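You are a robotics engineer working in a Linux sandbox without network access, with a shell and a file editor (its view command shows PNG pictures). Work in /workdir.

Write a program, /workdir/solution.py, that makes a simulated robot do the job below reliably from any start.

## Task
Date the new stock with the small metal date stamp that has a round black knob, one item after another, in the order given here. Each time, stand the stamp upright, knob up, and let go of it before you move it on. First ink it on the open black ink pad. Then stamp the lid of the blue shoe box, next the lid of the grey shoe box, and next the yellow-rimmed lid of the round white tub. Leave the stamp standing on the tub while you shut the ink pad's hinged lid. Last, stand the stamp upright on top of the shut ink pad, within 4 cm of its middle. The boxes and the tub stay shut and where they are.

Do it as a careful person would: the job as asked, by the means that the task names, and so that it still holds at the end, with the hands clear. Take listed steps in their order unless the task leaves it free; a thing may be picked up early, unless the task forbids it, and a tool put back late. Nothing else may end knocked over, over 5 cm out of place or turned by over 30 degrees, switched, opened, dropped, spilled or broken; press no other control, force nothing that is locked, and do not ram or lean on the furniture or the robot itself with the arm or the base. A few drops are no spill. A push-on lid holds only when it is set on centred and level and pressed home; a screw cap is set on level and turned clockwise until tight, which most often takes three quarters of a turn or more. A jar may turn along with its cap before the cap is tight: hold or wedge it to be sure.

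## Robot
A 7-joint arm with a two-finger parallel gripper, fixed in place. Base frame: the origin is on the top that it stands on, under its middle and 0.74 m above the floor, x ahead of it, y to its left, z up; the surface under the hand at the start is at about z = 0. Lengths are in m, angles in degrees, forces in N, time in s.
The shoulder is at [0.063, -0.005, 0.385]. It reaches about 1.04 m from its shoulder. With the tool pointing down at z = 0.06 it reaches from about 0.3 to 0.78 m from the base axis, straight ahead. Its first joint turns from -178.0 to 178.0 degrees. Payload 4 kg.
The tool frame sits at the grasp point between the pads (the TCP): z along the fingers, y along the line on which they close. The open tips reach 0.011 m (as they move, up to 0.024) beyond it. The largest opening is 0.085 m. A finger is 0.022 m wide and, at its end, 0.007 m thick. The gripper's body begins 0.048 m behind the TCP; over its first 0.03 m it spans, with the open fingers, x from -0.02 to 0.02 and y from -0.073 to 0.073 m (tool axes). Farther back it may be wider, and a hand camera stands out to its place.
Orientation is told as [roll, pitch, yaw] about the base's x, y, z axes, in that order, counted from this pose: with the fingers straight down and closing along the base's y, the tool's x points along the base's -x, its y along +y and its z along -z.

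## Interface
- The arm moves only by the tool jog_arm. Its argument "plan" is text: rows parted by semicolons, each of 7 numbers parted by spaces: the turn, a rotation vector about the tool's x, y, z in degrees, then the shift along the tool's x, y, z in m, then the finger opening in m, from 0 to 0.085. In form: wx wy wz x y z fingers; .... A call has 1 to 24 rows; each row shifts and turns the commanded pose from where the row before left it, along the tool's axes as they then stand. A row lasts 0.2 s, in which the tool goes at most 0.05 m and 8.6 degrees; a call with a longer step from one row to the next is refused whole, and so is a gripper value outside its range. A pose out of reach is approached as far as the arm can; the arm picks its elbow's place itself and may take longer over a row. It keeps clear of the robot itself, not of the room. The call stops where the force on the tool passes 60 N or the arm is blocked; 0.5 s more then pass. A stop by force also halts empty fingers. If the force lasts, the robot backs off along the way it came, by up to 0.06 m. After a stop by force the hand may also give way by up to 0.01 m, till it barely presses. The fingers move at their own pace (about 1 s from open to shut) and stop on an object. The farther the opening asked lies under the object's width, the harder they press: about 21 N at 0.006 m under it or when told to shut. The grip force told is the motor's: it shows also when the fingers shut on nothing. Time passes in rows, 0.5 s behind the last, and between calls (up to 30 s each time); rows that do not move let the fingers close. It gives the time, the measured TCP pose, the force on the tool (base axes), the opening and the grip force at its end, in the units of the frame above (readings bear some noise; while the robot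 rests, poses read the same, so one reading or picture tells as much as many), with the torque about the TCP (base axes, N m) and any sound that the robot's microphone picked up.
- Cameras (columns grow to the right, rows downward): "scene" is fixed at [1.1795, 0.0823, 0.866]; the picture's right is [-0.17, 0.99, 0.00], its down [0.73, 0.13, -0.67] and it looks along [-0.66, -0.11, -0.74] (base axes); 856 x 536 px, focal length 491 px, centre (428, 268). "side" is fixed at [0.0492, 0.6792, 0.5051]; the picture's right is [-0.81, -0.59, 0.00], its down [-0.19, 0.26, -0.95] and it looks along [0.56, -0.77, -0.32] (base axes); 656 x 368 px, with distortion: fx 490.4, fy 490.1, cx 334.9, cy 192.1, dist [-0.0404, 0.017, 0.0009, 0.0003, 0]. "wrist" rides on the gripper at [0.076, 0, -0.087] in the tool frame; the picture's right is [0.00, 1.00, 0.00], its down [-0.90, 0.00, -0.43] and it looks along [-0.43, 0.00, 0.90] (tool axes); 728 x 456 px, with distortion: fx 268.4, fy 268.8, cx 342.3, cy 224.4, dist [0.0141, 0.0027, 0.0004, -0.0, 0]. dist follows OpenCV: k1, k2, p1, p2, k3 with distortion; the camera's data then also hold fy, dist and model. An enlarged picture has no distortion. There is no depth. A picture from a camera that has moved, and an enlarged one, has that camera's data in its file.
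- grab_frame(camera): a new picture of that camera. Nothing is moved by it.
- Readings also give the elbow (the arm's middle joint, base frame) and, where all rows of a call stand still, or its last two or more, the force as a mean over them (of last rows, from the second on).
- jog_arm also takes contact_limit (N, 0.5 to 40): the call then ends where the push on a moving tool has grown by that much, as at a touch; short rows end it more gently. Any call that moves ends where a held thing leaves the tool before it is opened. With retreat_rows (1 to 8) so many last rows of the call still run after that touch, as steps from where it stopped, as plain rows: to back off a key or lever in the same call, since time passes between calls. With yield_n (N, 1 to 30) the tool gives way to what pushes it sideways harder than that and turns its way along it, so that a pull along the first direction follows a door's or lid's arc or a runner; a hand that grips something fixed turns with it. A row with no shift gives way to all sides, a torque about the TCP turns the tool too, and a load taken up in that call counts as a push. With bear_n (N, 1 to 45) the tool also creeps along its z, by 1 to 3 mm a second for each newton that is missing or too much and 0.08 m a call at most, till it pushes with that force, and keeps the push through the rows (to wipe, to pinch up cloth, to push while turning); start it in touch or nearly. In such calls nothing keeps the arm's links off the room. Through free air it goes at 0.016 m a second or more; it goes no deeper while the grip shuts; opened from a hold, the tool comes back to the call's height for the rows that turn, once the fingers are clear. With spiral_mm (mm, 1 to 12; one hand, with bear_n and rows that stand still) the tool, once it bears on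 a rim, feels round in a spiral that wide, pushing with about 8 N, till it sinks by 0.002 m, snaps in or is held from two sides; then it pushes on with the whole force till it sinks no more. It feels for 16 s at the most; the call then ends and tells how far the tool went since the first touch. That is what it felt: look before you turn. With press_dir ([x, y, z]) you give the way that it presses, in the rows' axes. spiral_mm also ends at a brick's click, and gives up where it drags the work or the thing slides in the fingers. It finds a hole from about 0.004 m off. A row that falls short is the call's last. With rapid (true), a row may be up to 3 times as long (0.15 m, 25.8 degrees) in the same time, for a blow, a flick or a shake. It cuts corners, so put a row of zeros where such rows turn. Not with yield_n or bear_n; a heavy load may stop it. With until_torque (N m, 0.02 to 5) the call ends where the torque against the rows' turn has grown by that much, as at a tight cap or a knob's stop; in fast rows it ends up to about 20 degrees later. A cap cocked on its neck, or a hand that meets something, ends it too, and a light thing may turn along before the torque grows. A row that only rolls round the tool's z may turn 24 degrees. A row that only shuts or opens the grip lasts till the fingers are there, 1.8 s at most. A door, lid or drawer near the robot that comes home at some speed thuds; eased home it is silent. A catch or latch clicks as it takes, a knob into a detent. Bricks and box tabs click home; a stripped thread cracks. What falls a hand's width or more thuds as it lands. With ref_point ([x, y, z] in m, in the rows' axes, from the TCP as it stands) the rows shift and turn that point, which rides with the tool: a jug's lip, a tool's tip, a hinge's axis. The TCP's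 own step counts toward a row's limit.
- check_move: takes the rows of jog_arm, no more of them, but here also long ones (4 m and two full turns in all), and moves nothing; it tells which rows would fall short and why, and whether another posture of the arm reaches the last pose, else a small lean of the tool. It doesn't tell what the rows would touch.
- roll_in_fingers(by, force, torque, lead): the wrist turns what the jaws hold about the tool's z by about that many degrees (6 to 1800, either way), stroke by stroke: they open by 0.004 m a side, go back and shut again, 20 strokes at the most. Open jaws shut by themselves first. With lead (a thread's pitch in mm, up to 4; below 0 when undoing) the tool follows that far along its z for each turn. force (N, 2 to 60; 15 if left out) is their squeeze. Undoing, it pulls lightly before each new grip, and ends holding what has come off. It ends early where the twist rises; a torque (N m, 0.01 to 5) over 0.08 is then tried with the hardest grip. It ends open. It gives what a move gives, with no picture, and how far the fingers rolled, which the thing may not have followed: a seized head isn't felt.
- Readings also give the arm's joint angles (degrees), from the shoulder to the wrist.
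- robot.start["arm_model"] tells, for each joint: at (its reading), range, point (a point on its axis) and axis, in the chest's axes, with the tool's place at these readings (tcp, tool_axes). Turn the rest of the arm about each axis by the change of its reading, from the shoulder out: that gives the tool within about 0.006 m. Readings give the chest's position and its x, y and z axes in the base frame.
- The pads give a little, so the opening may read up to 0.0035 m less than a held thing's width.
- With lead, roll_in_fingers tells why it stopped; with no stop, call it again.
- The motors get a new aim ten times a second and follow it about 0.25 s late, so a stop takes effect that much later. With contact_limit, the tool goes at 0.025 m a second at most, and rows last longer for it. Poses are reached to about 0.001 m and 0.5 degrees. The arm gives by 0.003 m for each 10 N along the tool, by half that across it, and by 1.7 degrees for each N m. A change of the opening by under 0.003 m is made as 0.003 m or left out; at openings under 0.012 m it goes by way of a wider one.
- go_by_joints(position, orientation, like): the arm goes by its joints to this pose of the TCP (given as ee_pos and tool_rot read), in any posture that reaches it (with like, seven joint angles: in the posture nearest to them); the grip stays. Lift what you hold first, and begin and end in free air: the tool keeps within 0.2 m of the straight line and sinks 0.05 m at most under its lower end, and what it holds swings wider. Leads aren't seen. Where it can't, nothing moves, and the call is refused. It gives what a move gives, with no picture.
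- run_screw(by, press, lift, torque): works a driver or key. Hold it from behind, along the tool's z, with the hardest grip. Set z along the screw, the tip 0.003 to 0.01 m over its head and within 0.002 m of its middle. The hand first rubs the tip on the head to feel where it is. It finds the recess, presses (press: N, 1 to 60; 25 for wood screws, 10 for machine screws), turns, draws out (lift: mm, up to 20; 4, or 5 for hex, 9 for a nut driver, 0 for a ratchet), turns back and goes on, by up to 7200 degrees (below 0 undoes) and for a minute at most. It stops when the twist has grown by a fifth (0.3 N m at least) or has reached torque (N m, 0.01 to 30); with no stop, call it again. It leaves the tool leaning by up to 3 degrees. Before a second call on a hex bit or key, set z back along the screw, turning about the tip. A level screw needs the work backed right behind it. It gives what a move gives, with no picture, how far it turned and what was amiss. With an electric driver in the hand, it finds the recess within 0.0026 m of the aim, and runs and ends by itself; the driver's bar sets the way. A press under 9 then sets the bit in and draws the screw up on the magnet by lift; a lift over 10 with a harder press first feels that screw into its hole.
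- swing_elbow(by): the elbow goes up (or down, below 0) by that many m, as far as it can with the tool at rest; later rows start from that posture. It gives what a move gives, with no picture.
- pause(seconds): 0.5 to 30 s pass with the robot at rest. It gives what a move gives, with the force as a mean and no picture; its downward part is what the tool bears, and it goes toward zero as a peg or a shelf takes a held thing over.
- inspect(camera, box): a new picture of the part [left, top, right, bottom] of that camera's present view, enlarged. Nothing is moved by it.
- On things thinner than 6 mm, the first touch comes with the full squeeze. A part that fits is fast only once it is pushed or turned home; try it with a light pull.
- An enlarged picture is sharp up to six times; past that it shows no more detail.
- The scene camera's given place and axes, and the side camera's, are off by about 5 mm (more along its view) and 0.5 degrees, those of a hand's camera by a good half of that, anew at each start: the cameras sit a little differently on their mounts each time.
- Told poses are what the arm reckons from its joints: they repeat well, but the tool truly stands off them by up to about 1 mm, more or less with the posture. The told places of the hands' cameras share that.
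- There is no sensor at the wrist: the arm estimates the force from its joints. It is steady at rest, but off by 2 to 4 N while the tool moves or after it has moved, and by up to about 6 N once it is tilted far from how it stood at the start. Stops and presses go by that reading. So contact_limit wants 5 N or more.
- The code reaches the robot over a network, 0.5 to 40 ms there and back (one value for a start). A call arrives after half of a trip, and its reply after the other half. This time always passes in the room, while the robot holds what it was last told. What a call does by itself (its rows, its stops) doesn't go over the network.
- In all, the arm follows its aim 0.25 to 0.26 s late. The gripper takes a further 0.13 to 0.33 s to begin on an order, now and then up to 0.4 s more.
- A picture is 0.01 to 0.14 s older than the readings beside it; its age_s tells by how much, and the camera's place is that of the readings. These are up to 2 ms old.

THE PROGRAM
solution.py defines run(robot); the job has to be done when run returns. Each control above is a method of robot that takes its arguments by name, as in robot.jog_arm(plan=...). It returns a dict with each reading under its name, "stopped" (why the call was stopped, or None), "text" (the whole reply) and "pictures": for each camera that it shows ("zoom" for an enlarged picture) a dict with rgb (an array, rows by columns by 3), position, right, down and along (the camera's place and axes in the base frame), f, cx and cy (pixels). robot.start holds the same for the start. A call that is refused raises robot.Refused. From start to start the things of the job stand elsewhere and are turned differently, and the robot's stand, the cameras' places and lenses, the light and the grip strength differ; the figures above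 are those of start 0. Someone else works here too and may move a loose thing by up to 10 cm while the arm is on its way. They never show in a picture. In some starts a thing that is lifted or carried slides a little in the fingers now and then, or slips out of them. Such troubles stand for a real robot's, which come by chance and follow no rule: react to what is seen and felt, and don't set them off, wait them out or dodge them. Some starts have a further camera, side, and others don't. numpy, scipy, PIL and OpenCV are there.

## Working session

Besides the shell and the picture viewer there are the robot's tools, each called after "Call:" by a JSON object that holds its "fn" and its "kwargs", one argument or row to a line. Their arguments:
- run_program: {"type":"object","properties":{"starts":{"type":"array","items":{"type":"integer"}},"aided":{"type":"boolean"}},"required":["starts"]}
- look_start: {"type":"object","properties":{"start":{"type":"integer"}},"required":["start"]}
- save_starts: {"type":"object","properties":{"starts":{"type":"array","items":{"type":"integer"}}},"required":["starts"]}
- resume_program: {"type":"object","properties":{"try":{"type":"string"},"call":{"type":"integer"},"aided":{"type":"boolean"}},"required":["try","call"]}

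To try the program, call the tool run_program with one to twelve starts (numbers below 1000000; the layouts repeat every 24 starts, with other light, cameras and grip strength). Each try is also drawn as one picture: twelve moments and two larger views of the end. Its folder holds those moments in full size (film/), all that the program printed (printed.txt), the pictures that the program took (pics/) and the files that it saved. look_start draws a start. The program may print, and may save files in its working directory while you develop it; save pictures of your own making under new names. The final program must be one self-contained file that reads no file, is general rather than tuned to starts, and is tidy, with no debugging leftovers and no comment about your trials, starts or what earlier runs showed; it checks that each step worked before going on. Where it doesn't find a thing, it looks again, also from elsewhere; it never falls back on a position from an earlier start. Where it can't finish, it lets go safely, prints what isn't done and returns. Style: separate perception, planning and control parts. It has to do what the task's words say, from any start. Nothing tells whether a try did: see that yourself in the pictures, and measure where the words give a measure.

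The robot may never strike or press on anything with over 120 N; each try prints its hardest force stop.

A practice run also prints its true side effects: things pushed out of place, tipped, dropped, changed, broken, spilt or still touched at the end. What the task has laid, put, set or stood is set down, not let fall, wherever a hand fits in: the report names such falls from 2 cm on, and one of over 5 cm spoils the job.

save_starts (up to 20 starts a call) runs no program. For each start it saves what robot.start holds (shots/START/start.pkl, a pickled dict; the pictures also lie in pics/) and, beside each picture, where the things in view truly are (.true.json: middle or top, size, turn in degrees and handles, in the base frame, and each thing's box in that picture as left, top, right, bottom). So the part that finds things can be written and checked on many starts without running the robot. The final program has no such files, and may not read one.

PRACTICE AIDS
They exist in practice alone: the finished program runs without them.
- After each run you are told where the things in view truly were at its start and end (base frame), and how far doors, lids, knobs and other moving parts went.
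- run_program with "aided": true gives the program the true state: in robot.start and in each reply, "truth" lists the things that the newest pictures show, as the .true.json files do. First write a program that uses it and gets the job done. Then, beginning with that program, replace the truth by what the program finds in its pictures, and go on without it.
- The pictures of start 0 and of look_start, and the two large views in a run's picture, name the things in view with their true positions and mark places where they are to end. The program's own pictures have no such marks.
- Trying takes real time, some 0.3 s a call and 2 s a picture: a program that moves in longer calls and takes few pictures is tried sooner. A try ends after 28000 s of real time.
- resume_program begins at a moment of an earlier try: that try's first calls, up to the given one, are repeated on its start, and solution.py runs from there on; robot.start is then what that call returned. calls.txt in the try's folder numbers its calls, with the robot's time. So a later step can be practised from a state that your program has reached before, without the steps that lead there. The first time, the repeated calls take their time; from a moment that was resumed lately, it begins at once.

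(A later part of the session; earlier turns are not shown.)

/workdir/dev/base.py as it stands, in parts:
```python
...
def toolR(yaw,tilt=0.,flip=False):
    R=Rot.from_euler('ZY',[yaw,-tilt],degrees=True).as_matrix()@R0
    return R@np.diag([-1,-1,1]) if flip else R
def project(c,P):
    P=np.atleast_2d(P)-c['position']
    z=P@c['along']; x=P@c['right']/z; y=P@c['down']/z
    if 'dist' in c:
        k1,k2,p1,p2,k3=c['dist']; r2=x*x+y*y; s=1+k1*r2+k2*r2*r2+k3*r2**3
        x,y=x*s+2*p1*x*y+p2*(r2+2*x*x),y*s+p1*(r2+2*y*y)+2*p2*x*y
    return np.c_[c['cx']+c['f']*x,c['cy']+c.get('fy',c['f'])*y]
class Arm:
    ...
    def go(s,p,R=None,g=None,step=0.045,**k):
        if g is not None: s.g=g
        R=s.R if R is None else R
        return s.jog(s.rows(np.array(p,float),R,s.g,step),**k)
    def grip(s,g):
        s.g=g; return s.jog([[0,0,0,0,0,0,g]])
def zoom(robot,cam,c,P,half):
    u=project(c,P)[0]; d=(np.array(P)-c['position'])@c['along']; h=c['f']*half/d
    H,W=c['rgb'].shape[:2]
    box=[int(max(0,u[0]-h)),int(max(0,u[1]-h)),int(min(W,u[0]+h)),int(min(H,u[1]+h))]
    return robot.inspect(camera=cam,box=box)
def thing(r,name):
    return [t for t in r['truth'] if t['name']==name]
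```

```bash
cd /workdir/runs/002_start0; ls . pics film; cat calls.txt | cut -c1-150; cut -c1-420 printed.txt | grep -v -e '^chest' -e '^elbow'
```

```text
.:
calls.txt
film
film.png
pics
printed.txt
solution.py

film:
00_0s.png
01_0s.png
02_5s.png
03_5s.png
04_5s.png
05_11s.png
06_11s.png
07_16s.png
08_16s.png
09_16s.png
10_16s.png
11_16s.png

pics:
000_scene.json
000_scene.png
000_side.json
000_side.png
000_wrist.json
000_wrist.png
001_zoom.json
001_zoom.png
002_zoom.json
002_zoom.png
003_zoom.json
003_zoom.png
004_zoom.json
004_zoom.png
005_zoom.json
005_zoom.png
007_wrist.json
007_wrist.png
008_zoom.json
008_zoom.png
009_zoom.json
009_zoom.png
010_zoom.json
010_zoom.png
014_wrist.json
014_wrist.png
015_zoom.json
015_zoom.png
017_zoom.json
017_zoom.png
019_zoom.json
019_zoom.png
029_wrist.json
029_wrist.png
030_zoom.json
030_zoom.png
1 0.1 s inspect
2 0.1 s inspect
3 0.1 s inspect
4 0.1 s inspect
5 0.1 s inspect
6 2.6 s jog_arm
7 2.6 s grab_frame
8 2.6 s inspect
9 2.6 s inspect
10 2.6 s inspect
11 3.9 s jog_arm
12 5.4 s jog_arm
13 5.4 s grab_frame
14 5.4 s inspect
15 6.7 s jog_arm
16 6.7 s inspect
17 7.7 s jog_arm
18 7.7 s inspect
19 8.6 s jog_arm
20 9.5 s jog_arm
21 11.0 s jog_arm
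22 11.7 s jog_arm
23 13.4 s jog_arm
24 14.7 s jog_arm
25 16.4 s jog_arm
26 16.4 s grab_frame
27 16.4 s inspect
28 16.4 s check_move
29 16.4 s check_move
30 16.4 s check_move
<class 'list'> [{'name': 'date stamp', 'centre': [0.336, -0.033, 0.041], 'size': [0.048, 0.03, 0.081], 'yaw': 72.0, 'tilt': 0, 'foot_top_z': [0.0, 0.081]}, {'name': 'ink pad', 'centre': [0.565, 0.048, 0.007], 'size': [0.11, 0.072, 0.013], 'yaw': -113.0, 'tilt': 0, 'foot_top_z': [0.0, 0.013]}]
10.72 times; it has an f, cx and cy of its own dict_keys(['stopped', 'text', '10.72 times; it has an f, cx and cy of its own', 'truth', 'pictures']) {'position': array([1.1795, 0.0823, 0.866 ]), 'right': array([-0.1713,  0.9852,  0.    ]), 'down': array([ 0.7329,  0.1274, -0.6683]), 'along': array([-0.6584, -0.1145, -0.7439]), 'f': 5265.2, 'cx': 299.4, 'cy': 632.5, 'age_s': 0.046, 'rgb': (536, 856, 3)}
5.35 times; it has an f, cx and cy of its own dict_keys(['stopped', 'text', '5.35 times; it has an f, cx and cy of its own', 'truth', 'pictures']) {'position': array([0.0492, 0.6792, 0.5051]), 'right': array([-0.8102, -0.5862,  0.    ]), 'down': array([-0.1875,  0.2592, -0.9475]), 'along': array([ 0.5554, -0.7676, -0.3199]), 'f': 2623.2, 'cx': -239.3, 'cy': -428.3, 'age_s': 0.026, 'rgb': (373, 656, 3)}
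clock: 2.6
ee_pos: [0.3355, -0.0325, 0.2011]
tool_rot: [0.2, 0.1, 0.1]
contact_force: [0.6, 0.0, -0.2]
ft_torque: [0.0, -0.02, 0.15]
opening: 0.0851
gripper_force: 0.1
joint angles: [-19.8, 18.5, -15.4, 133.3, 9.5, 29.3, 176.9]
joints allow a turn about the tool's z of: [360.0, -80.0]
taken
{'position': array([ 0.2593, -0.0332,  0.2877]), 'right': array([-0.0016,  1.    ,  0.0031]), 'down': array([9.029e-01, 1.000e-04, 4.299e-01]), 'along': array([ 0.4299,  0.0034, -0.9029]), 'f': 968.6, 'cx': 368.7, 'cy': 368.3, 'age_s': 0.039, 'rgb': (453, 728, 3)}
clock: 3.9
ee_pos: [0.3357, -0.0343, 0.0675]
tool_rot: [0.0, 0.1, 0.0]
contact_force: [0.6, -0.6, 0.8]
ft_torque: [0.03, 0.06, 0.07]
opening: 0.0851
gripper_force: 0.0
joint angles: [-6.5, 43.2, 1.1, 138.5, 26.5, -1.7, 160.8]
joints allow a turn about the tool's z of: [360.0, -70.0]
clock: 5.4
ee_pos: [0.3363, -0.0341, 0.0688]
tool_rot: [-0.3, -0.1, 0.1]
contact_force: [0.4, -0.6, 0.6]
mean force: [0.27, -0.39, 0.57]
ft_torque: [0.09, -0.24, 0.0]
opening: 0.0294
gripper_force: 20.6
joint angles: [-5.7, 43.0, 1.8, 138.7, 26.5, -2.1, 160.6]
joints allow a turn about the tool's z of: [360.0, -70.0]
clock: 6.7
ee_pos: [0.3353, -0.0333, 0.1604]
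tool_rot: [0.0, -0.1, 0.0]
contact_force: [0.1, -0.5, -0.2]
ft_torque: [0.04, -0.14, 0.04]
opening: 0.0294
gripper_force: 20.5
joint angles: [-25.4, 27.0, -23.5, 135.8, 29.3, 21.6, 156.6]
joints allow a turn about the tool's z of: [360.0, -70.0]
clock: 7.7
ee_pos: [0.3365, -0.0325, 0.1607]
tool_rot: [0.2, -9.1, -0.1]
contact_force: [0.8, -0.1, 1.3]
ft_torque: [0.08, -0.06, 0.17]
opening: 0.0294
gripper_force: 20.9
joint angles: [-17.8, 23.3, -11.5, 144.5, 42.2, 4.7, 145.6]
out of reach, approached as far as the arm can: row 2 (row 2: joint 4 at its end (1 is at the shoulder); short by 0.0 m and 6.0 degrees)
joints allow a turn about the tool's z of: [360.0, -70.0]
[{'name': 'date stamp', 'centre': [0.34, -0.033, 0.133], 'size': [0.048, 0.03, 0.081], 'yaw': 73.0, 'tilt': 9, 'foot_top_z': [0.089, 0.177]}]
clock: 8.6
ee_pos: [0.3356, -0.0336, 0.1606]
tool_rot: [-0.3, -0.2, -0.2]
contact_force: [0.8, 0.0, 0.2]
ft_torque: [0.03, 0.06, 0.31]
opening: 0.0294
gripper_force: 20.7
joint angles: [-27.8, 27.6, -27.1, 135.9, 34.2, 22.5, 151.2]
joints allow a turn about the tool's z of: [360.0, -70.0]
clock: 9.5
ee_pos: [0.3361, -0.0329, 0.0812]
tool_rot: [0.2, 0.0, 0.4]
contact_force: [0.5, -1.6, -0.2]
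ft_torque: [0.16, -0.03, 0.06]
opening: 0.0294
gripper_force: 20.8
joint angles: [-8.9, 40.5, -2.2, 138.5, 49.3, 1.6, 138.3]
joints allow a turn about the tool's z of: [360.0, -160.0]
clock: 11.0
ee_pos: [0.3363, -0.0322, 0.0689]
tool_rot: [0.3, 0.0, -0.2]
contact_force: [0.6, 0.4, 1.4]
ft_torque: [0.0, -0.05, 0.01]
opening: 0.0294
gripper_force: 20.7
joint angles: [-5.7, 43.0, 2.1, 138.5, 49.3, -2.2, 137.7]
joints allow a turn about the tool's z of: [360.0, -70.0]
stopped in row 5: the force on the tool changed by as much as was asked; the commanded pose now lies on the row's line, as far along as the tool got
clock: 11.7
ee_pos: [0.3362, -0.0324, 0.0689]
tool_rot: [0.2, 0.1, -0.2]
contact_force: [0.5, 0.3, 0.8]
mean force: [0.59, 0.39, 0.97]
ft_torque: [-0.01, -0.07, 0.03]
opening: 0.0294
gripper_force: 20.9
joint angles: [-5.7, 43.0, 2.1, 138.5, 49.3, -2.2, 137.7]
joints allow a turn about the tool's z of: [360.0, -70.0]
clock: 13.4
ee_pos: [0.3362, -0.0324, 0.0689]
tool_rot: [0.2, 0.1, -0.2]
contact_force: [0.4, 0.0, 0.9]
mean force: [0.51, -0.01, 0.89]
ft_torque: [-0.04, -0.08, 0.03]
opening: 0.0851
gripper_force: 0.1
joint angles: [-5.6, 43.0, 2.1, 138.5, 49.3, -2.2, 137.7]
joints allow a turn about the tool's z of: [360.0, -70.0]
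clock: 14.7
ee_pos: [0.3353, -0.0327, 0.2014]
tool_rot: [-0.1, -0.3, -0.2]
contact_force: [-0.3, -0.6, 0.9]
ft_torque: [0.14, -0.2, -0.06]
opening: 0.0851
gripper_force: 0.0
joint angles: [-38.2, 22.3, -39.3, 133.0, 27.2, 32.0, 157.3]
joints allow a turn about the tool's z of: [360.0, -80.0]
clock: 16.4
ee_pos: [0.5654, 0.0499, 0.1648]
tool_rot: [0.1, 0.3, 0.3]
contact_force: [1.2, 0.5, 1.4]
ft_torque: [-0.12, 0.06, 0.0]
opening: 0.0851
gripper_force: 0.0
joint angles: [-13.6, 47.6, -32.2, 90.9, 30.3, 50.9, 150.4]
joints allow a turn about the tool's z of: [360.0, -50.0]
{'stopped': None, 'text': 'every row is in reach', 'every row is in reach': '', 'truth': [{'name': 'date stamp', 'centre': [0.335, -0.032, 0.041], 'size': [0.048, 0.03, 0.081], 'yaw': 72.0, 'tilt': 0, 'foot_top_z': [0.0, 0.081]}, {'name': 'ink pad', 'centre': [0.565, 0.048, 0.007], 'size': [0.11, 0.072, 0.013], 'yaw': -113.0, 'tilt': 0, 'foot_top_z': [0.0, 0.013]}, {'name': 'box lid', 'centre': [0.82, -0.303, 0.102],
{'stopped': None, 'text': 'every row is in reach', 'every row is in reach': '', 'truth': [{'name': 'date stamp', 'centre': [0.335, -0.032, 0.041], 'size': [0.048, 0.03, 0.081], 'yaw': 72.0, 'tilt': 0, 'foot_top_z': [0.0, 0.081]}, {'name': 'ink pad', 'centre': [0.565, 0.048, 0.007], 'size': [0.11, 0.072, 0.013], 'yaw': -113.0, 'tilt': 0, 'foot_top_z': [0.0, 0.013]}, {'name': 'box lid', 'centre': [0.82, -0.303, 0.102],
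{'stopped': None, 'text': 'would fall short: row 1 (row 1: joint 7 at its end (1 is at the shoulder); short by 0.009 m and 1.0 degrees; another posture of the arm reaches the last pose)', 'would fall short': 'row 1 (row 1: joint 7 at its end (1 is at the shoulder); short by 0.009 m and 1.0 degrees; another posture of the arm reaches the last pose)', 'truth': [{'name': 'date stamp', 'centre': [0.335, -0.032, 0.041], '
```

```bash
cd /workdir; cat > dev/sheet.py <<'EOF'
import sys,cv2,numpy as np,os
def sheet(files,out,cols=3,w=560,h=None):
    ims=[]
    for f in files:
        im=cv2.imread(f) if isinstance(f,str) else f
        hh=h or int(w*0.63)
        s=min(w/im.shape[1],hh/im.shape[0]); im=cv2.resize(im,None,fx=s,fy=s,interpolation=cv2.INTER_AREA if s<1 else cv2.INTER_CUBIC)
        c=np.zeros((hh,w,3),np.uint8); c[:im.shape[0],:im.shape[1]]=im[:hh,:w]
        if isinstance(f,str): cv2.putText(c,os.path.basename(f)[:-4],(5,16),0,0.5,(0,255,255),1)
        ims.append(c)
    while len(ims)%cols: ims.append(np.zeros_like(ims[0]))
    cv2.imwrite(out,np.vstack([np.hstack(ims[i:i+cols]) for i in range(0,len(ims),cols)]))
if __name__=='__main__':
    sheet(sys.argv[4:],sys.argv[1],int(sys.argv[2]),int(sys.argv[3]))
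EOF
python3 dev/sheet.py dev/s.png 3 600 runs/002_start0/pics/{001,002,003,004,005,007,008,009,010,014,015,017,019,029,030}_*.png
```

```text
(no output)
```

View /workdir/dev/s.png

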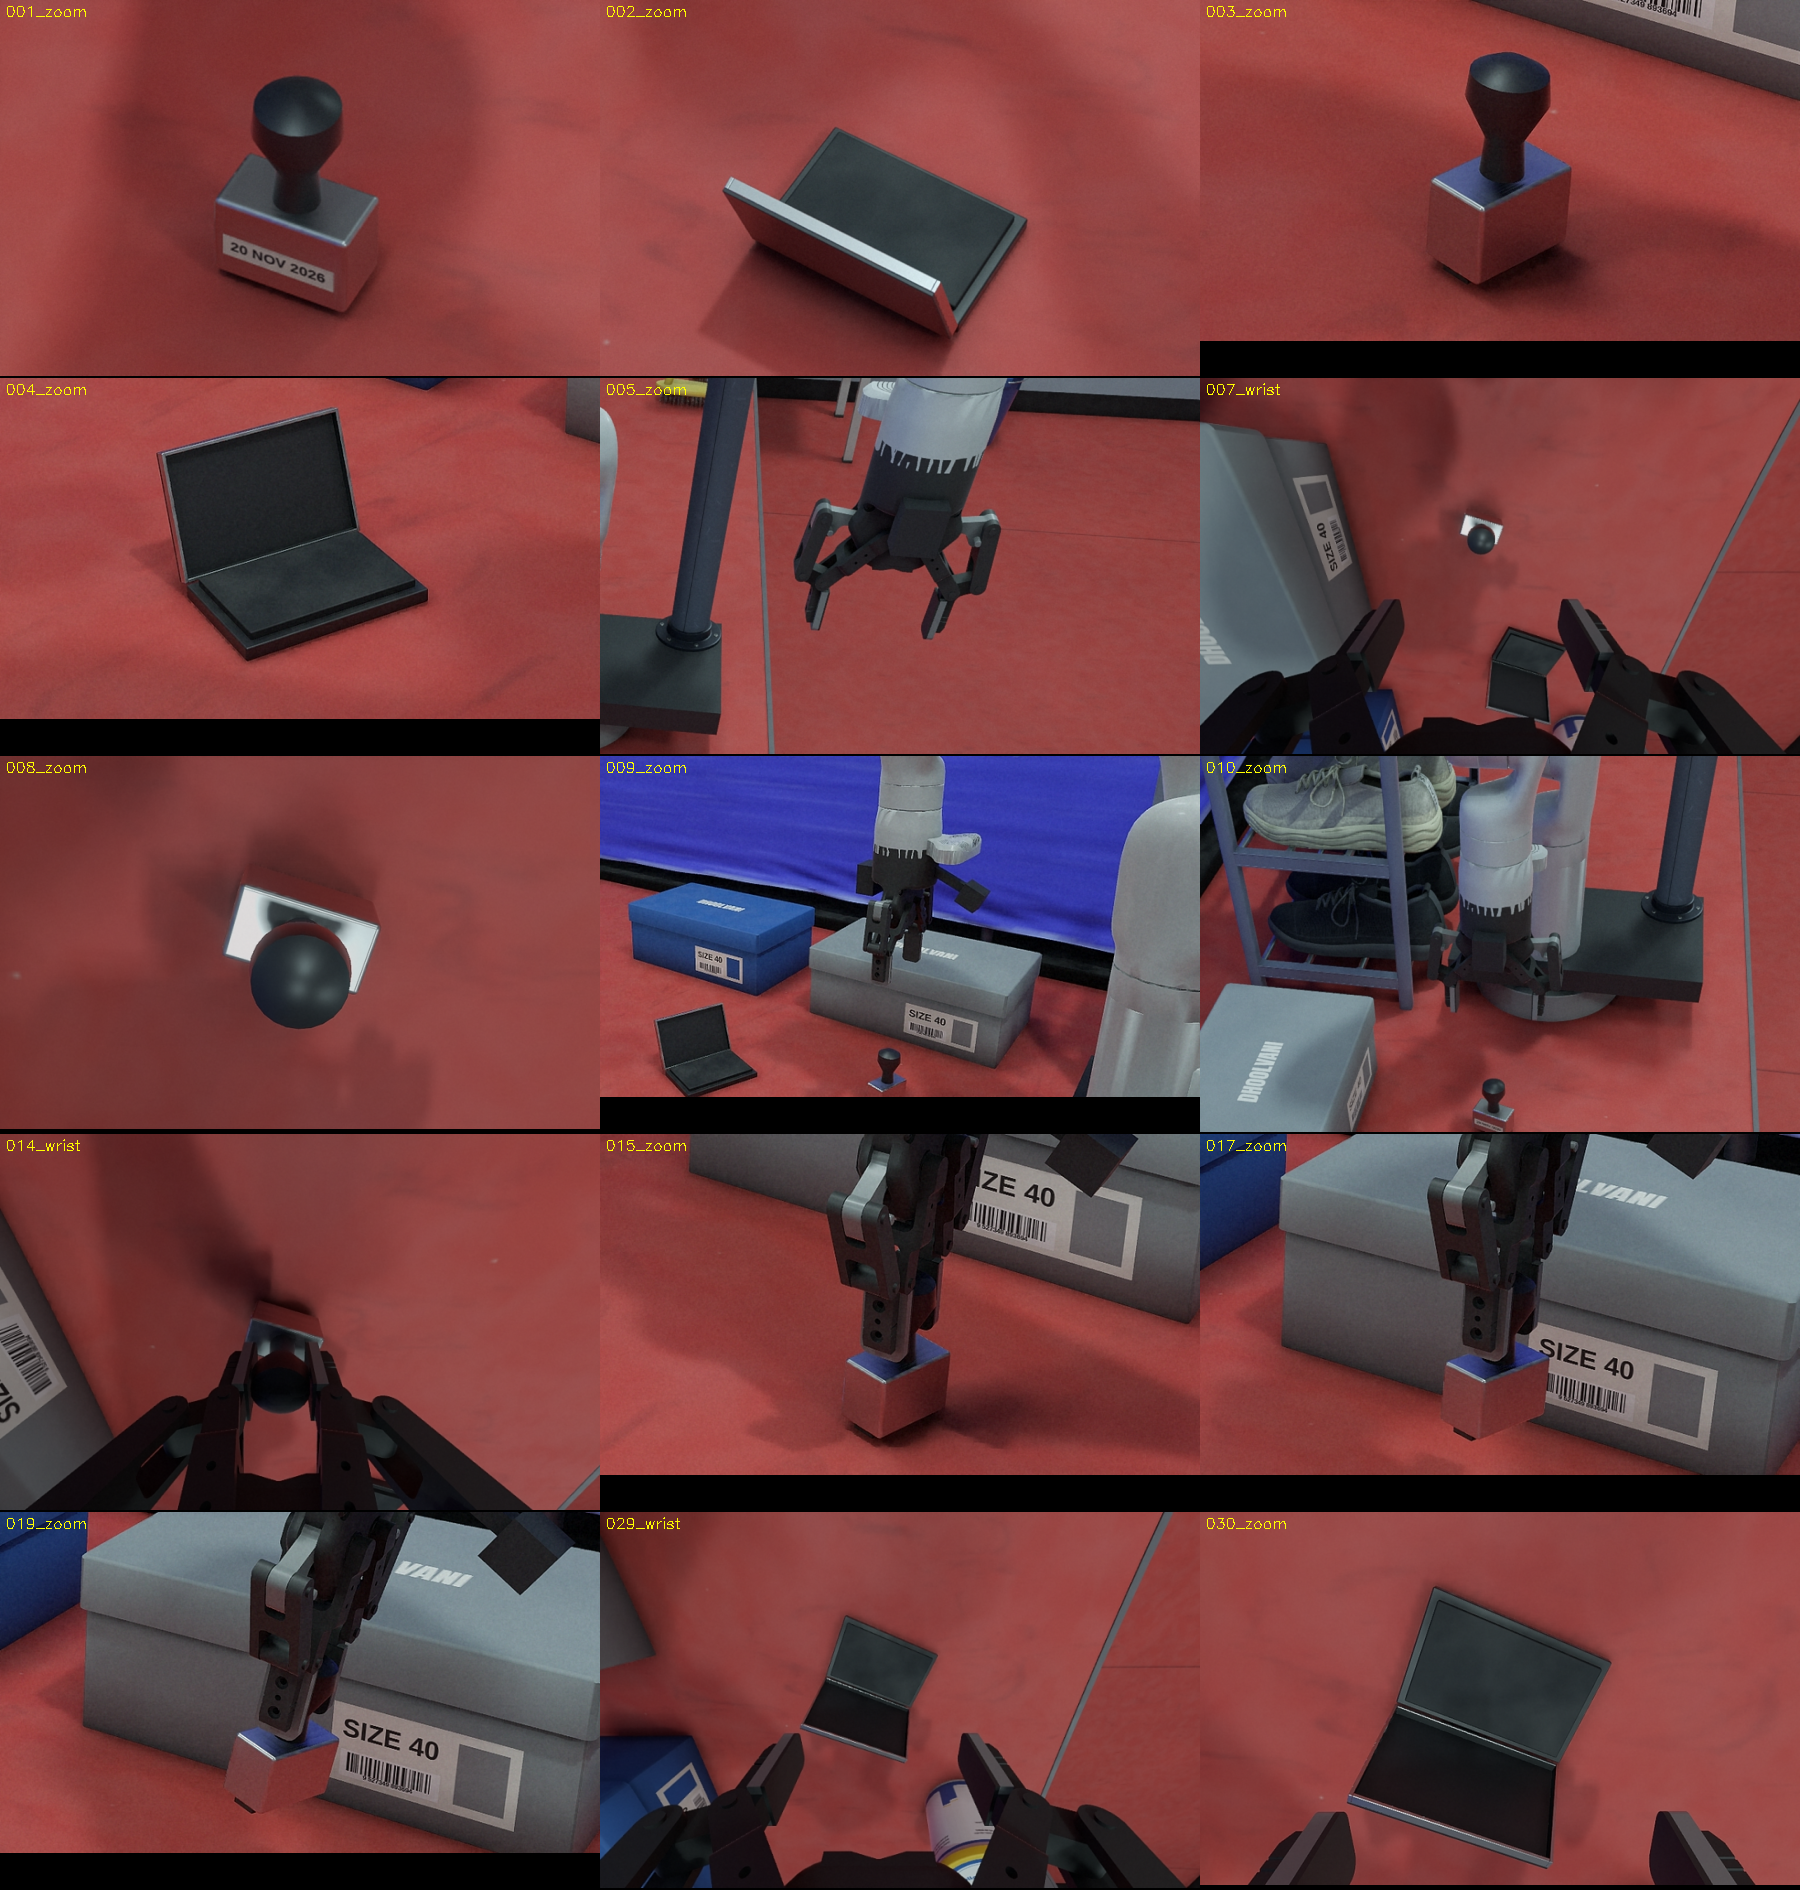

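```bash
cd /workdir; cat dev/base.py > solution.py; cat >> solution.py <<'EOF'
def brief(r): print(r['clock'],r['ee_pos'],r['tool_rot'],r['contact_force'],r['opening'],r['joint angles'],r['stopped'],[l for l in r['text'].split('\n') if ':' not in l or 'reach' in l or 'sound' in l])
def keep(r,name):
    pickle.dump({k:v for k,v in r.items()},open(name+'.pkl','wb'))
def run(robot):
    a=Arm(robot); S=robot.start
    st=np.array(thing(S,'date stamp')[0]['centre']); pad=np.array(thing(S,'ink pad')[0]['centre'])
    lid=thing(S,'ink pad lid')[0]
    r=robot.go_by_joints(position=list(st+[0,0,.2]),orientation=[0,0,180],like=[0,20,0,130,0,30,0]); a.r=r; print(r['text'])
    brief(a.go(st+[0.0,0,0.029],toolR(0,0,True)))
    brief(a.grip(0))
    brief(a.go(st+[0.0,0,0.2],toolR(0,0,True)))
    side=S['pictures']['side']
    P=np.array([0.40,0.25,0.505+0.03]); d=P-side['position']; az=np.degrees(np.arctan2(d[1],d[0]))
    for k,y in enumerate([az+90,az+90+18,az+180,az+180+18]):
        brief(a.go(P,toolR(y,0,True)))
        keep(zoom(robot,'side',side,a.p-[0,0,.03],0.05),f'st{k}')
    P=np.array([0.52,0.07,0.38])
    for k,y in enumerate([az+90,az]):
        brief(a.go(P,toolR(y,0,True)))
        keep(zoom(robot,'side',side,a.p+[0,0,.06],0.16),f'hand{k}')
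    brief(a.go(st+[0.0,0,0.2],toolR(0,0,True)))
    brief(a.go(st+[0.0,0,0.04],toolR(0,0,True)))
    brief(a.go(st+[0.0,0,0.01],toolR(0,0,True),contact_limit=6,step=0.004))
    brief(a.grip(0.06))
    brief(a.go(st+[0.0,0,0.2],toolR(0,0,True)))
    piv=np.array(lid['pivot']); n=pad-piv; n[2]=0; n/=np.linalg.norm(n); Z=np.array([0,0,1.])
    R=toolR(np.degrees(np.arctan2(-n[1],-n[0])),0,True)
    def at(ang,rad,off):
        t=np.radians(ang); u=np.cos(t)*n+np.sin(t)*Z; v=-np.sin(t)*n+np.cos(t)*Z
        return piv+rad*u+off*v
    tip=np.array([0,0,0.024])
    brief(a.go(piv-0.055*n+[0,0,.16],R,g=0))
    brief(a.go(piv-0.055*n+[0,0,.056]+tip,R,g=0))
    for ang in [105,95,85,70,55,40,25,10,0]:
        brief(a.go(at(ang,0.058,0.008)-n*0.011+tip,R,step=0.005))
        r=zoom(robot,'side',side,pad+[0,0,.04],0.09); keep(r,f'lid{ang}')
        print(ang,thing(r,'ink pad lid'),thing(r,'ink pad'))
    brief(a.go(pad+[0,0,.13],R,g=0.085))
    r=robot.grab_frame(camera='wrist'); keep(r,'shutw')
    r=zoom(robot,'side',side,pad+[0,0,.0],0.06); keep(r,f'shut')
    print(thing(r,'ink pad lid'),thing(r,'ink pad'))
EOF
```

```text
(no output)
```

Call:
{"fn": "run_program", "kwargs": {
  "starts": [0],
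  "aided": true
}}

```text
start 0: the program ran to its end; ended at 48 s after 44 calls; force stops 0; side effects: none; picture: runs/003_start0/film.png
truly, at the start (base frame, m): date stamp middle [0.336, -0.033, 0.041], turned 72.0 degrees; ink pad middle [0.565, 0.048, 0.007], turned -113.0 degrees; box lid middle [0.82, -0.303, 0.102], turned 180.0 degrees; box lid middle [0.4, -0.303, 0.102], turned 180.0 degrees; lid middle [0.792, 0.167, 0.106], turned 119.0 degrees; ink pad lid middle [0.615, 0.027, 0.04], turned to 110.1 degrees (shut 0.0, open 180.0)
truly, at the end (base frame, m): date stamp middle [0.335, -0.032, 0.041], turned 77.0 degrees; ink pad middle [0.565, 0.048, 0.007], turned -113.0 degrees; box lid middle [0.82, -0.303, 0.102], turned 180.0 degrees; box lid middle [0.4, -0.303, 0.102], turned 180.0 degrees; lid middle [0.792, 0.167, 0.106], turned 119.0 degrees; ink pad lid middle [0.565, 0.048, 0.015], turned to 1.5 degrees (shut 0.0, open 180.0); soda crystals tub middle [0.792, 0.167, 0.054], turned 119.0 degrees; shoe box middle [0.4, -0.303, 0.058], turned 180.0 degrees; shoe box middle [0.82, -0.303, 0.058], turned 180.0 degrees
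truly, parts that move: ink pad lid turns from 0 (shut) to 180 (open) degrees: 110.1 at the start, 1.5 to 110.1 on the way, 1.5 at the end
e []
55 [{'name': 'ink pad lid', 'centre': [0.584, 0.04, 0.041], 'moves': 'turns', 'axis': [0.38, 0.92, 0.0], 'pivot': [0.599, 0.034, 0.008], 'now': 56.0, 'shut_open': [0.0, 180.0]}] [{'name': 'ink pad', 'centre': [0.565, 0.048, 0.007], 'size': [0.11, 0.072, 0.013], 'yaw': -113.0, 'tilt': 0, 'foot_top_z': [0.0, 0.013]}]
43.4 [0.5723, 0.0448, 0.0755] [0.1, 0.0, 157.6] [1.2, 1.2, 0.5] 0.0 [8.1, 52.3, 5.3, 92.6, -7.2, 35.5, -21.4] None []
40 [{'name': 'ink pad lid', 'centre': [0.577, 0.043, 0.036], 'moves': 'turns', 'axis': [0.38, 0.92, 0.0], 'pivot': [0.599, 0.034, 0.008], 'now': 40.9, 'shut_open': [0.0, 180.0]}] [{'name': 'ink pad', 'centre': [0.565, 0.048, 0.007], 'size': [0.11, 0.072, 0.013], 'yaw': -113.0, 'tilt': 0, 'foot_top_z': [0.0, 0.013]}]
44.8 [0.5635, 0.0487, 0.0638] [0.1, -0.1, 157.6] [1.2, 0.0, 0.3] 0.0 [8.6, 53.0, 5.1, 94.4, -7.4, 33.1, -21.7] None []
25 [{'name': 'ink pad lid', 'centre': [0.571, 0.045, 0.029], 'moves': 'turns', 'axis': [0.38, 0.92, 0.0], 'pivot': [0.599, 0.034, 0.008], 'now': 26.1, 'shut_open': [0.0, 180.0]}] [{'name': 'ink pad', 'centre': [0.565, 0.048, 0.007], 'size': [0.11, 0.072, 0.013], 'yaw': -113.0, 'tilt': 0, 'foot_top_z': [0.0, 0.013]}]
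46.1 [0.5578, 0.0509, 0.0497] [-0.1, 0.3, 157.6] [1.3, 0.3, 1.1] 0.0 [8.7, 54.1, 4.8, 95.9, -7.7, 30.0, -21.6] None []
10 [{'name': 'ink pad lid', 'centre': [0.567, 0.047, 0.02], 'moves': 'turns', 'axis': [0.38, 0.92, 0.0], 'pivot': [0.599, 0.034, 0.008], 'now': 10.6, 'shut_open': [0.0, 180.0]}] [{'name': 'ink pad', 'centre': [0.565, 0.048, 0.007], 'size': [0.11, 0.072, 0.013], 'yaw': -113.0, 'tilt': 0, 'foot_top_z': [0.0, 0.013]}]
47.2 [0.5556, 0.0518, 0.0405] [0.1, -0.1, 157.6] [1.4, 0.8, 1.8] 0.0 [8.8, 55.2, 4.7, 95.7, -7.8, 29.6, -21.7] None []
0 [{'name': 'ink pad lid', 'centre': [0.565, 0.048, 0.015], 'moves': 'turns', 'axis': [0.38, 0.92, 0.0], 'pivot': [0.599, 0.034, 0.008], 'now': 1.5, 'shut_open': [0.0, 180.0]}] [{'name': 'ink pad', 'centre': [0.565, 0.048, 0.007], 'size': [0.11, 0.072, 0.013], 'yaw': -113.0, 'tilt': 0, 'foot_top_z': [0.0, 0.013]}]
48.3 [0.5649, 0.0482, 0.137] [0.0, 0.1, 157.7] [1.1, 1.3, -0.7] 0.055 [9.1, 45.1, 6.1, 93.5, -6.5, 41.7, -22.2] None []
[{'name': 'ink pad lid', 'centre': [0.565, 0.048, 0.015], 'moves': 'turns', 'axis': [0.38, 0.92, 0.0], 'pivot': [0.599, 0.034, 0.008], 'now': 1.5, 'shut_open': [0.0, 180.0]}] [{'name': 'ink pad', 'centre': [0.565, 0.048, 0.007], 'size': [0.11, 0.072, 0.013], 'yaw': -113.0, 'tilt': 0, 'foot_top_z': [0.0, 0.013]}]
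```

```bash
cd /workdir; ls runs/003_start0; cut -c1-170 runs/003_start0/printed.txt | head -36; cat > dev/grid.py <<'EOF'
import sys; sys.path.insert(0,'dev')
from base import *
from sheet import sheet
ims=[]
for n in ['st0','st1','st2','st3','hand0','hand1']:
    r=pickle.load(open(f'runs/003_start0/{n}.pkl','rb')); c=r['pictures']['zoom']; im=c['rgb'][:,:,::-1].copy()
    p=np.array(r['ee_pos']); print(n,p,r['tool_rot'],thing(r,'date stamp'))
    d=p-c['position']; d[2]=0; d/=np.linalg.norm(d); e=np.cross([0,0,1],d)
    st=0.01 if n[0]=='s' else 0.02
    for i in range(-8,9):
        for j in range(-9,13):
            u=project(c,p+e*i*st+[0,0,j*st])[0]
            cv2.circle(im,(int(round(u[0])),int(round(u[1]))),1 if (i or j) else 3,(0,255,0) if i%5 and j%5 else (0,255,255),-1)
    ims.append(im)
sheet(ims,'dev/s.png',2,900,520)
EOF
python3 dev/grid.py
```

```text
calls.txt
film
film.png
hand0.pkl
hand1.pkl
lid0.pkl
lid10.pkl
lid105.pkl
lid25.pkl
lid40.pkl
lid55.pkl
lid70.pkl
lid85.pkl
lid95.pkl
pics
printed.txt
shut.pkl
shutw.pkl
solution.py
st0.pkl
st1.pkl
st2.pkl
st3.pkl
clock: 7.2
ee_pos: [0.3355, -0.0334, 0.2407]
tool_rot: [-0.2, -0.1, 179.9]
contact_force: [0.4, -0.6, 0.0]
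ft_torque: [0.13, -0.05, 0.03]
opening: 0.0851
gripper_force: 0.1
joint angles: [-5.0, 11.4, 2.7, 130.4, -1.1, 38.4, 8.4]
elbow: [0.143, -0.0131, 0.797]
chest position: [0.0001, -0.0001, 0.3847]
chest axes: [[1.0, 0.0, 0.0], [0.0, 1.0, 0.0], [0.0, 0.0, 1.0]]
8.4 [0.3365, -0.033, 0.0704] [0.2, -0.1, 179.9] [0.4, 0.7, 1.4] 0.0851 [-6.6, 42.7, 0.3, 138.5, 0.3, -1.2, 6.5] None []
10.2 [0.3364, -0.0329, 0.0705] [0.2, 0.0, 179.9] [0.9, 0.5, 1.8] 0.0294 [-6.6, 42.6, 0.3, 138.6, 0.2, -1.3, 6.5] None []
11.6 [0.3356, -0.0331, 0.2405] [0.2, 0.0, 179.9] [0.2, 0.7, 0.5] 0.0294 [-6.8, 11.4, 0.1, 130.4, 0.3, 38.1, 6.6] None []
14.2 [0.3979, 0.2496, 0.5356] [-0.1, 0.1, -140.5] [0.1, 0.5, -0.2] 0.0294 [22.9, 16.4, -20.1, 64.4, 5.5, 100.0, -1.7] None []
15.3 [0.4004, 0.2492, 0.5357] [-0.1, 0.3, -122.7] [-0.3, 1.0, -0.1] 0.0294 [20.8, 16.8, -23.0, 64.1, 6.4, 100.1, 15.6] None []
17.6 [0.3998, 0.2507, 0.535] [-0.2, -0.5, -50.5] [-0.1, 1.1, 0.5] 0.0294 [14.0, 18.9, -35.9, 63.4, 11.6, 101.1, 83.3] None []
18.8 [0.4001, 0.2496, 0.5346] [-0.1, 0.2, -33.0] [-0.1, 0.1, 0.4] 0.0294 [11.5, 19.5, -39.4, 63.5, 12.3, 101.2, 100.2] None []
22.1 [0.5204, 0.0713, 0.3793] [0.1, 0.5, -140.5] [0.4, -0.2, 0.5] 0.0294 [0.3, 23.1, -12.3, 82.9, 4.8, 74.0, 26.6] None []
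25.0 [0.5204, 0.0697, 0.3812] [0.2, -0.2, 129.0] [0.1, -0.7, -0.4] 0.0294 [12.9, 22.8, 6.8, 82.4, -2.8, 75.2, -56.8] None []
27.1 [0.3349, -0.0333, 0.2412] [0.3, 0.0, -179.8] [0.6, 0.5, 0.3] 0.0294 [-6.2, 11.2, 0.7, 130.5, 0.3, 38.3, 6.8] None []
28.4 [0.3372, -0.0324, 0.0808] [-0.1, -0.1, -179.8] [1.2, -0.3, -0.7] 0.0294 [-7.2, 40.5, -0.2, 138.3, -0.9, 1.2, 8.2] None []
29.8 [0.3366, -0.0328, 0.0707] [-0.1, -0.1, -179.8] [0.5, -0.5, 1.5] 0.0294 [-7.3, 42.6, -0.2, 138.4, -0.9, -0.9, 8.2] stopped in row 5: the force on the tool changed by 
31.1 [0.3366, -0.0328, 0.0707] [-0.1, -0.1, 179.7] [0.4, -0.5, 1.1] 0.0602 [-7.3, 42.6, -0.2, 138.4, -1.1, -0.9, 8.0] None []
32.4 [0.3352, -0.0331, 0.2411] [-0.1, 0.2, -179.8] [1.6, 1.4, 1.1] 0.0602 [-6.9, 11.2, 0.4, 130.6, -0.3, 38.1, 7.8] None []
34.7 [0.6508, 0.0128, 0.1667] [0.1, -0.1, 157.6] [1.1, 0.2, 0.1] 0.0 [4.4, 51.2, 6.4, 72.0, -5.8, 57.3, -19.7] None []
35.7 [0.6491, 0.0133, 0.0883] [0.1, -0.1, 157.6] [0.3, 0.5, -1.6] 0.0 [4.1, 57.8, 5.8, 74.4, -6.5, 48.2, -19.1] None []
37.2 [0.6301, 0.0213, 0.086] [0.1, 0.0, 157.6] [-0.5, 0.8, -0.1] 0.0 [5.1, 56.2, 5.7, 79.3, -6.6, 44.9, -19.7] None []
105 [{'name': 'ink pad lid', 'centre': [0.611, 0.029, 0.042], 'moves': 'turns', 'axis': [0.38, 0.92, 0.0], 'pivot': [0.599, 0.034, 0.008], 'now': 102.3, 'shut_open': [0.0
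38.4 [0.6216, 0.0253, 0.0893] [0.1, 0.0, 157.6] [-0.1, 0.8, 0.0] 0.0 [5.6, 55.0, 5.7, 81.3, -6.6, 44.0, -20.0] None []
95 [{'name': 'ink pad lid', 'centre': [0.607, 0.03, 0.044], 'moves': 'turns', 'axis': [0.38, 0.92, 0.0], 'pivot': [0.599, 0.034, 0.008], 'now': 94.8, 'shut_open': [0.0, 1
39.5 [0.6117, 0.0283, 0.0897] [0.1, -0.1, 157.6] [-0.1, 0.1, 0.5] 0.0 [6.0, 54.1, 5.6, 83.7, -6.7, 42.7, -20.2] None []
85 [{'name': 'ink pad lid', 'centre': [0.602, 0.033, 0.045], 'moves': 'turns', 'axis': [0.38, 0.92, 0.0], 'pivot': [0.599, 0.034, 0.008], 'now': 85.6, 'shut_open': [0.0, 
40.8 [0.5981, 0.0344, 0.0899] [-0.2, 0.4, 157.6] [1.4, 0.6, 0.1] 0.0 [6.7, 52.6, 5.5, 87.4, -6.8, 39.8, -20.6] None []
70 [{'name': 'ink pad lid', 'centre': [0.593, 0.036, 0.044], 'moves': 'turns', 'axis': [0.38, 0.92, 0.0], 'pivot': [0.599, 0.034, 0.008], 'now': 71.4, 'shut_open': [0.0, 
42.1 [0.5845, 0.0395, 0.0839] [-0.3, -0.3, 157.6] [0.8, 1.1, 0.2] 0.0 [6.9, 52.4, 5.0, 89.8, -7.2, 38.3, -20.6] None []Traceback (most recent call last):
  File "/workdir/dev/grid.py", line 7, in <module>
    p=np.array(r['ee_pos']); print(n,p,r['tool_rot'],thing(r,'date stamp'))
               ~^^^^^^^^^^
KeyError: 'ee_pos'
```

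View /workdir/dev/s.png

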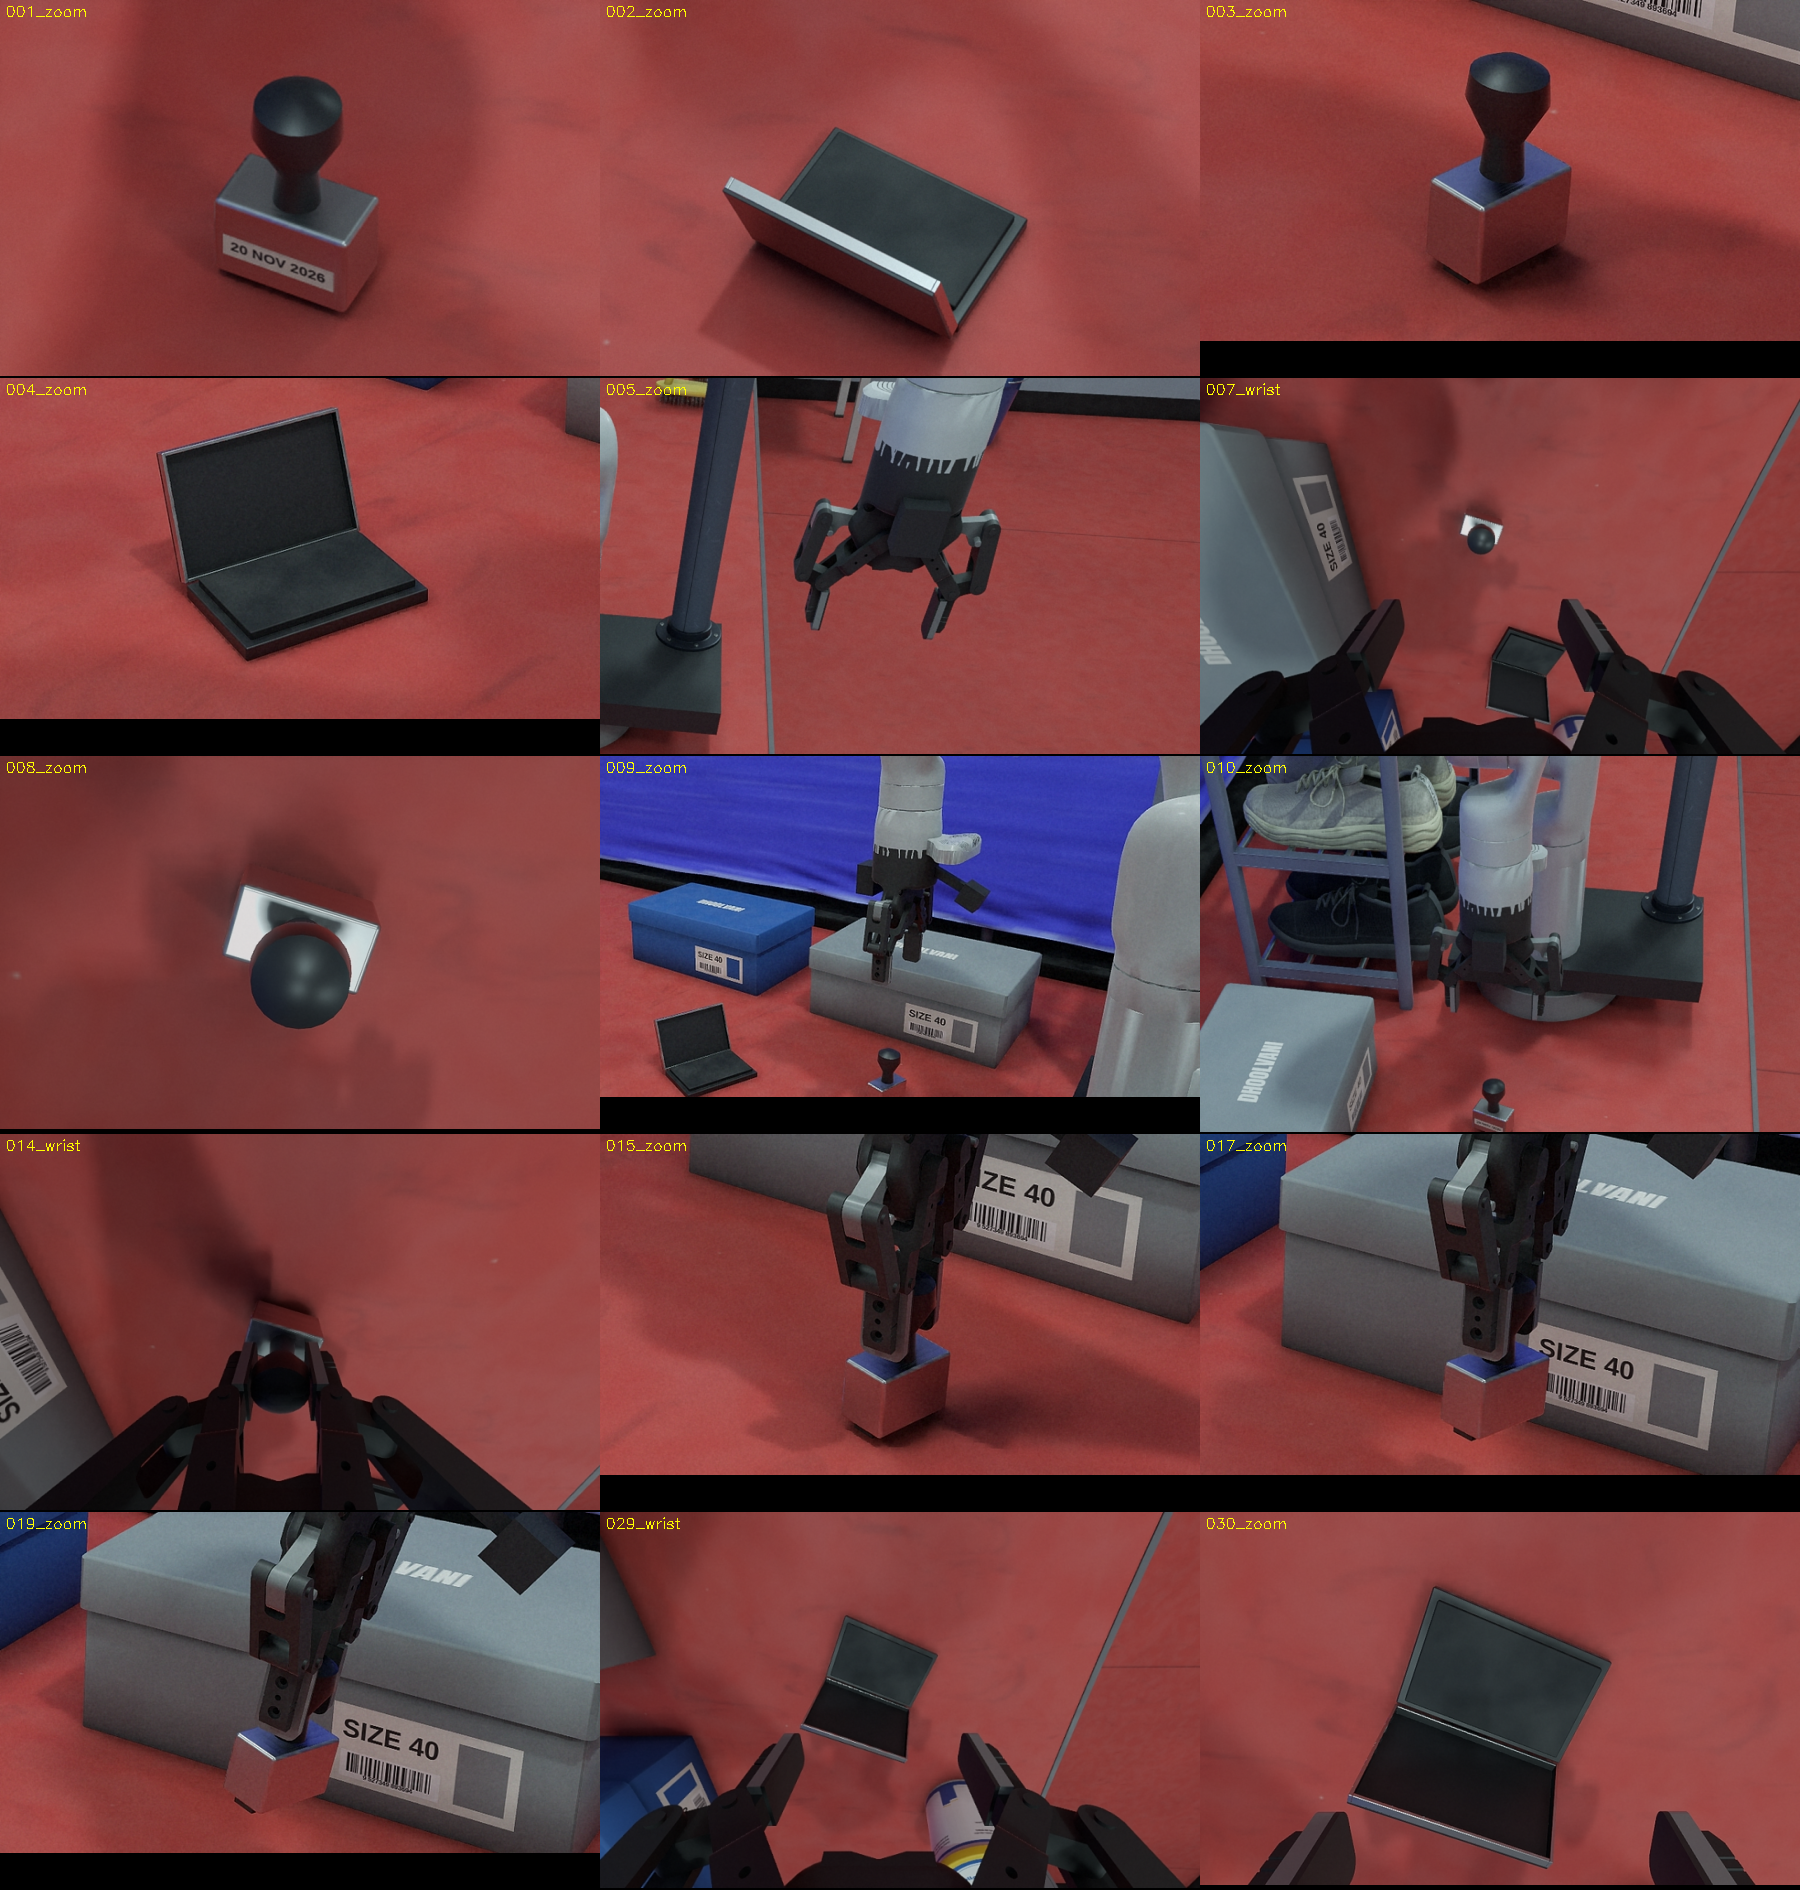

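```bash
cd /workdir; sed -i "s/p=np.array(r\['ee_pos'\]); print(n,p,r\['tool_rot'\],thing(r,'date stamp'))/p=np.array([0.4,0.2495,0.5353] if n[0]=='s' else [0.5204,0.0705,0.38]); print(n,thing(r,'date stamp'))/" dev/grid.py; rm dev/s.png; python3 dev/grid.py
```

```text
st0 [{'name': 'date stamp', 'centre': [0.397, 0.249, 0.506], 'size': [0.048, 0.03, 0.081], 'yaw': 116.0, 'tilt': 1, 'foot_top_z': [0.465, 0.547]}]
st1 [{'name': 'date stamp', 'centre': [0.4, 0.249, 0.506], 'size': [0.048, 0.03, 0.081], 'yaw': 134.0, 'tilt': 1, 'foot_top_z': [0.465, 0.547]}]
st2 [{'name': 'date stamp', 'centre': [0.4, 0.249, 0.505], 'size': [0.048, 0.03, 0.081], 'yaw': -154.0, 'tilt': 1, 'foot_top_z': [0.464, 0.546]}]
st3 [{'name': 'date stamp', 'centre': [0.4, 0.248, 0.505], 'size': [0.048, 0.03, 0.081], 'yaw': -136.0, 'tilt': 1, 'foot_top_z': [0.464, 0.546]}]
hand0 [{'name': 'date stamp', 'centre': [0.52, 0.071, 0.35], 'size': [0.048, 0.03, 0.081], 'yaw': 116.0, 'tilt': 1, 'foot_top_z': [0.309, 0.391]}]
hand1 [{'name': 'date stamp', 'centre': [0.52, 0.07, 0.352], 'size': [0.048, 0.03, 0.081], 'yaw': 26.0, 'tilt': 1, 'foot_top_z': [0.311, 0.392]}]
```

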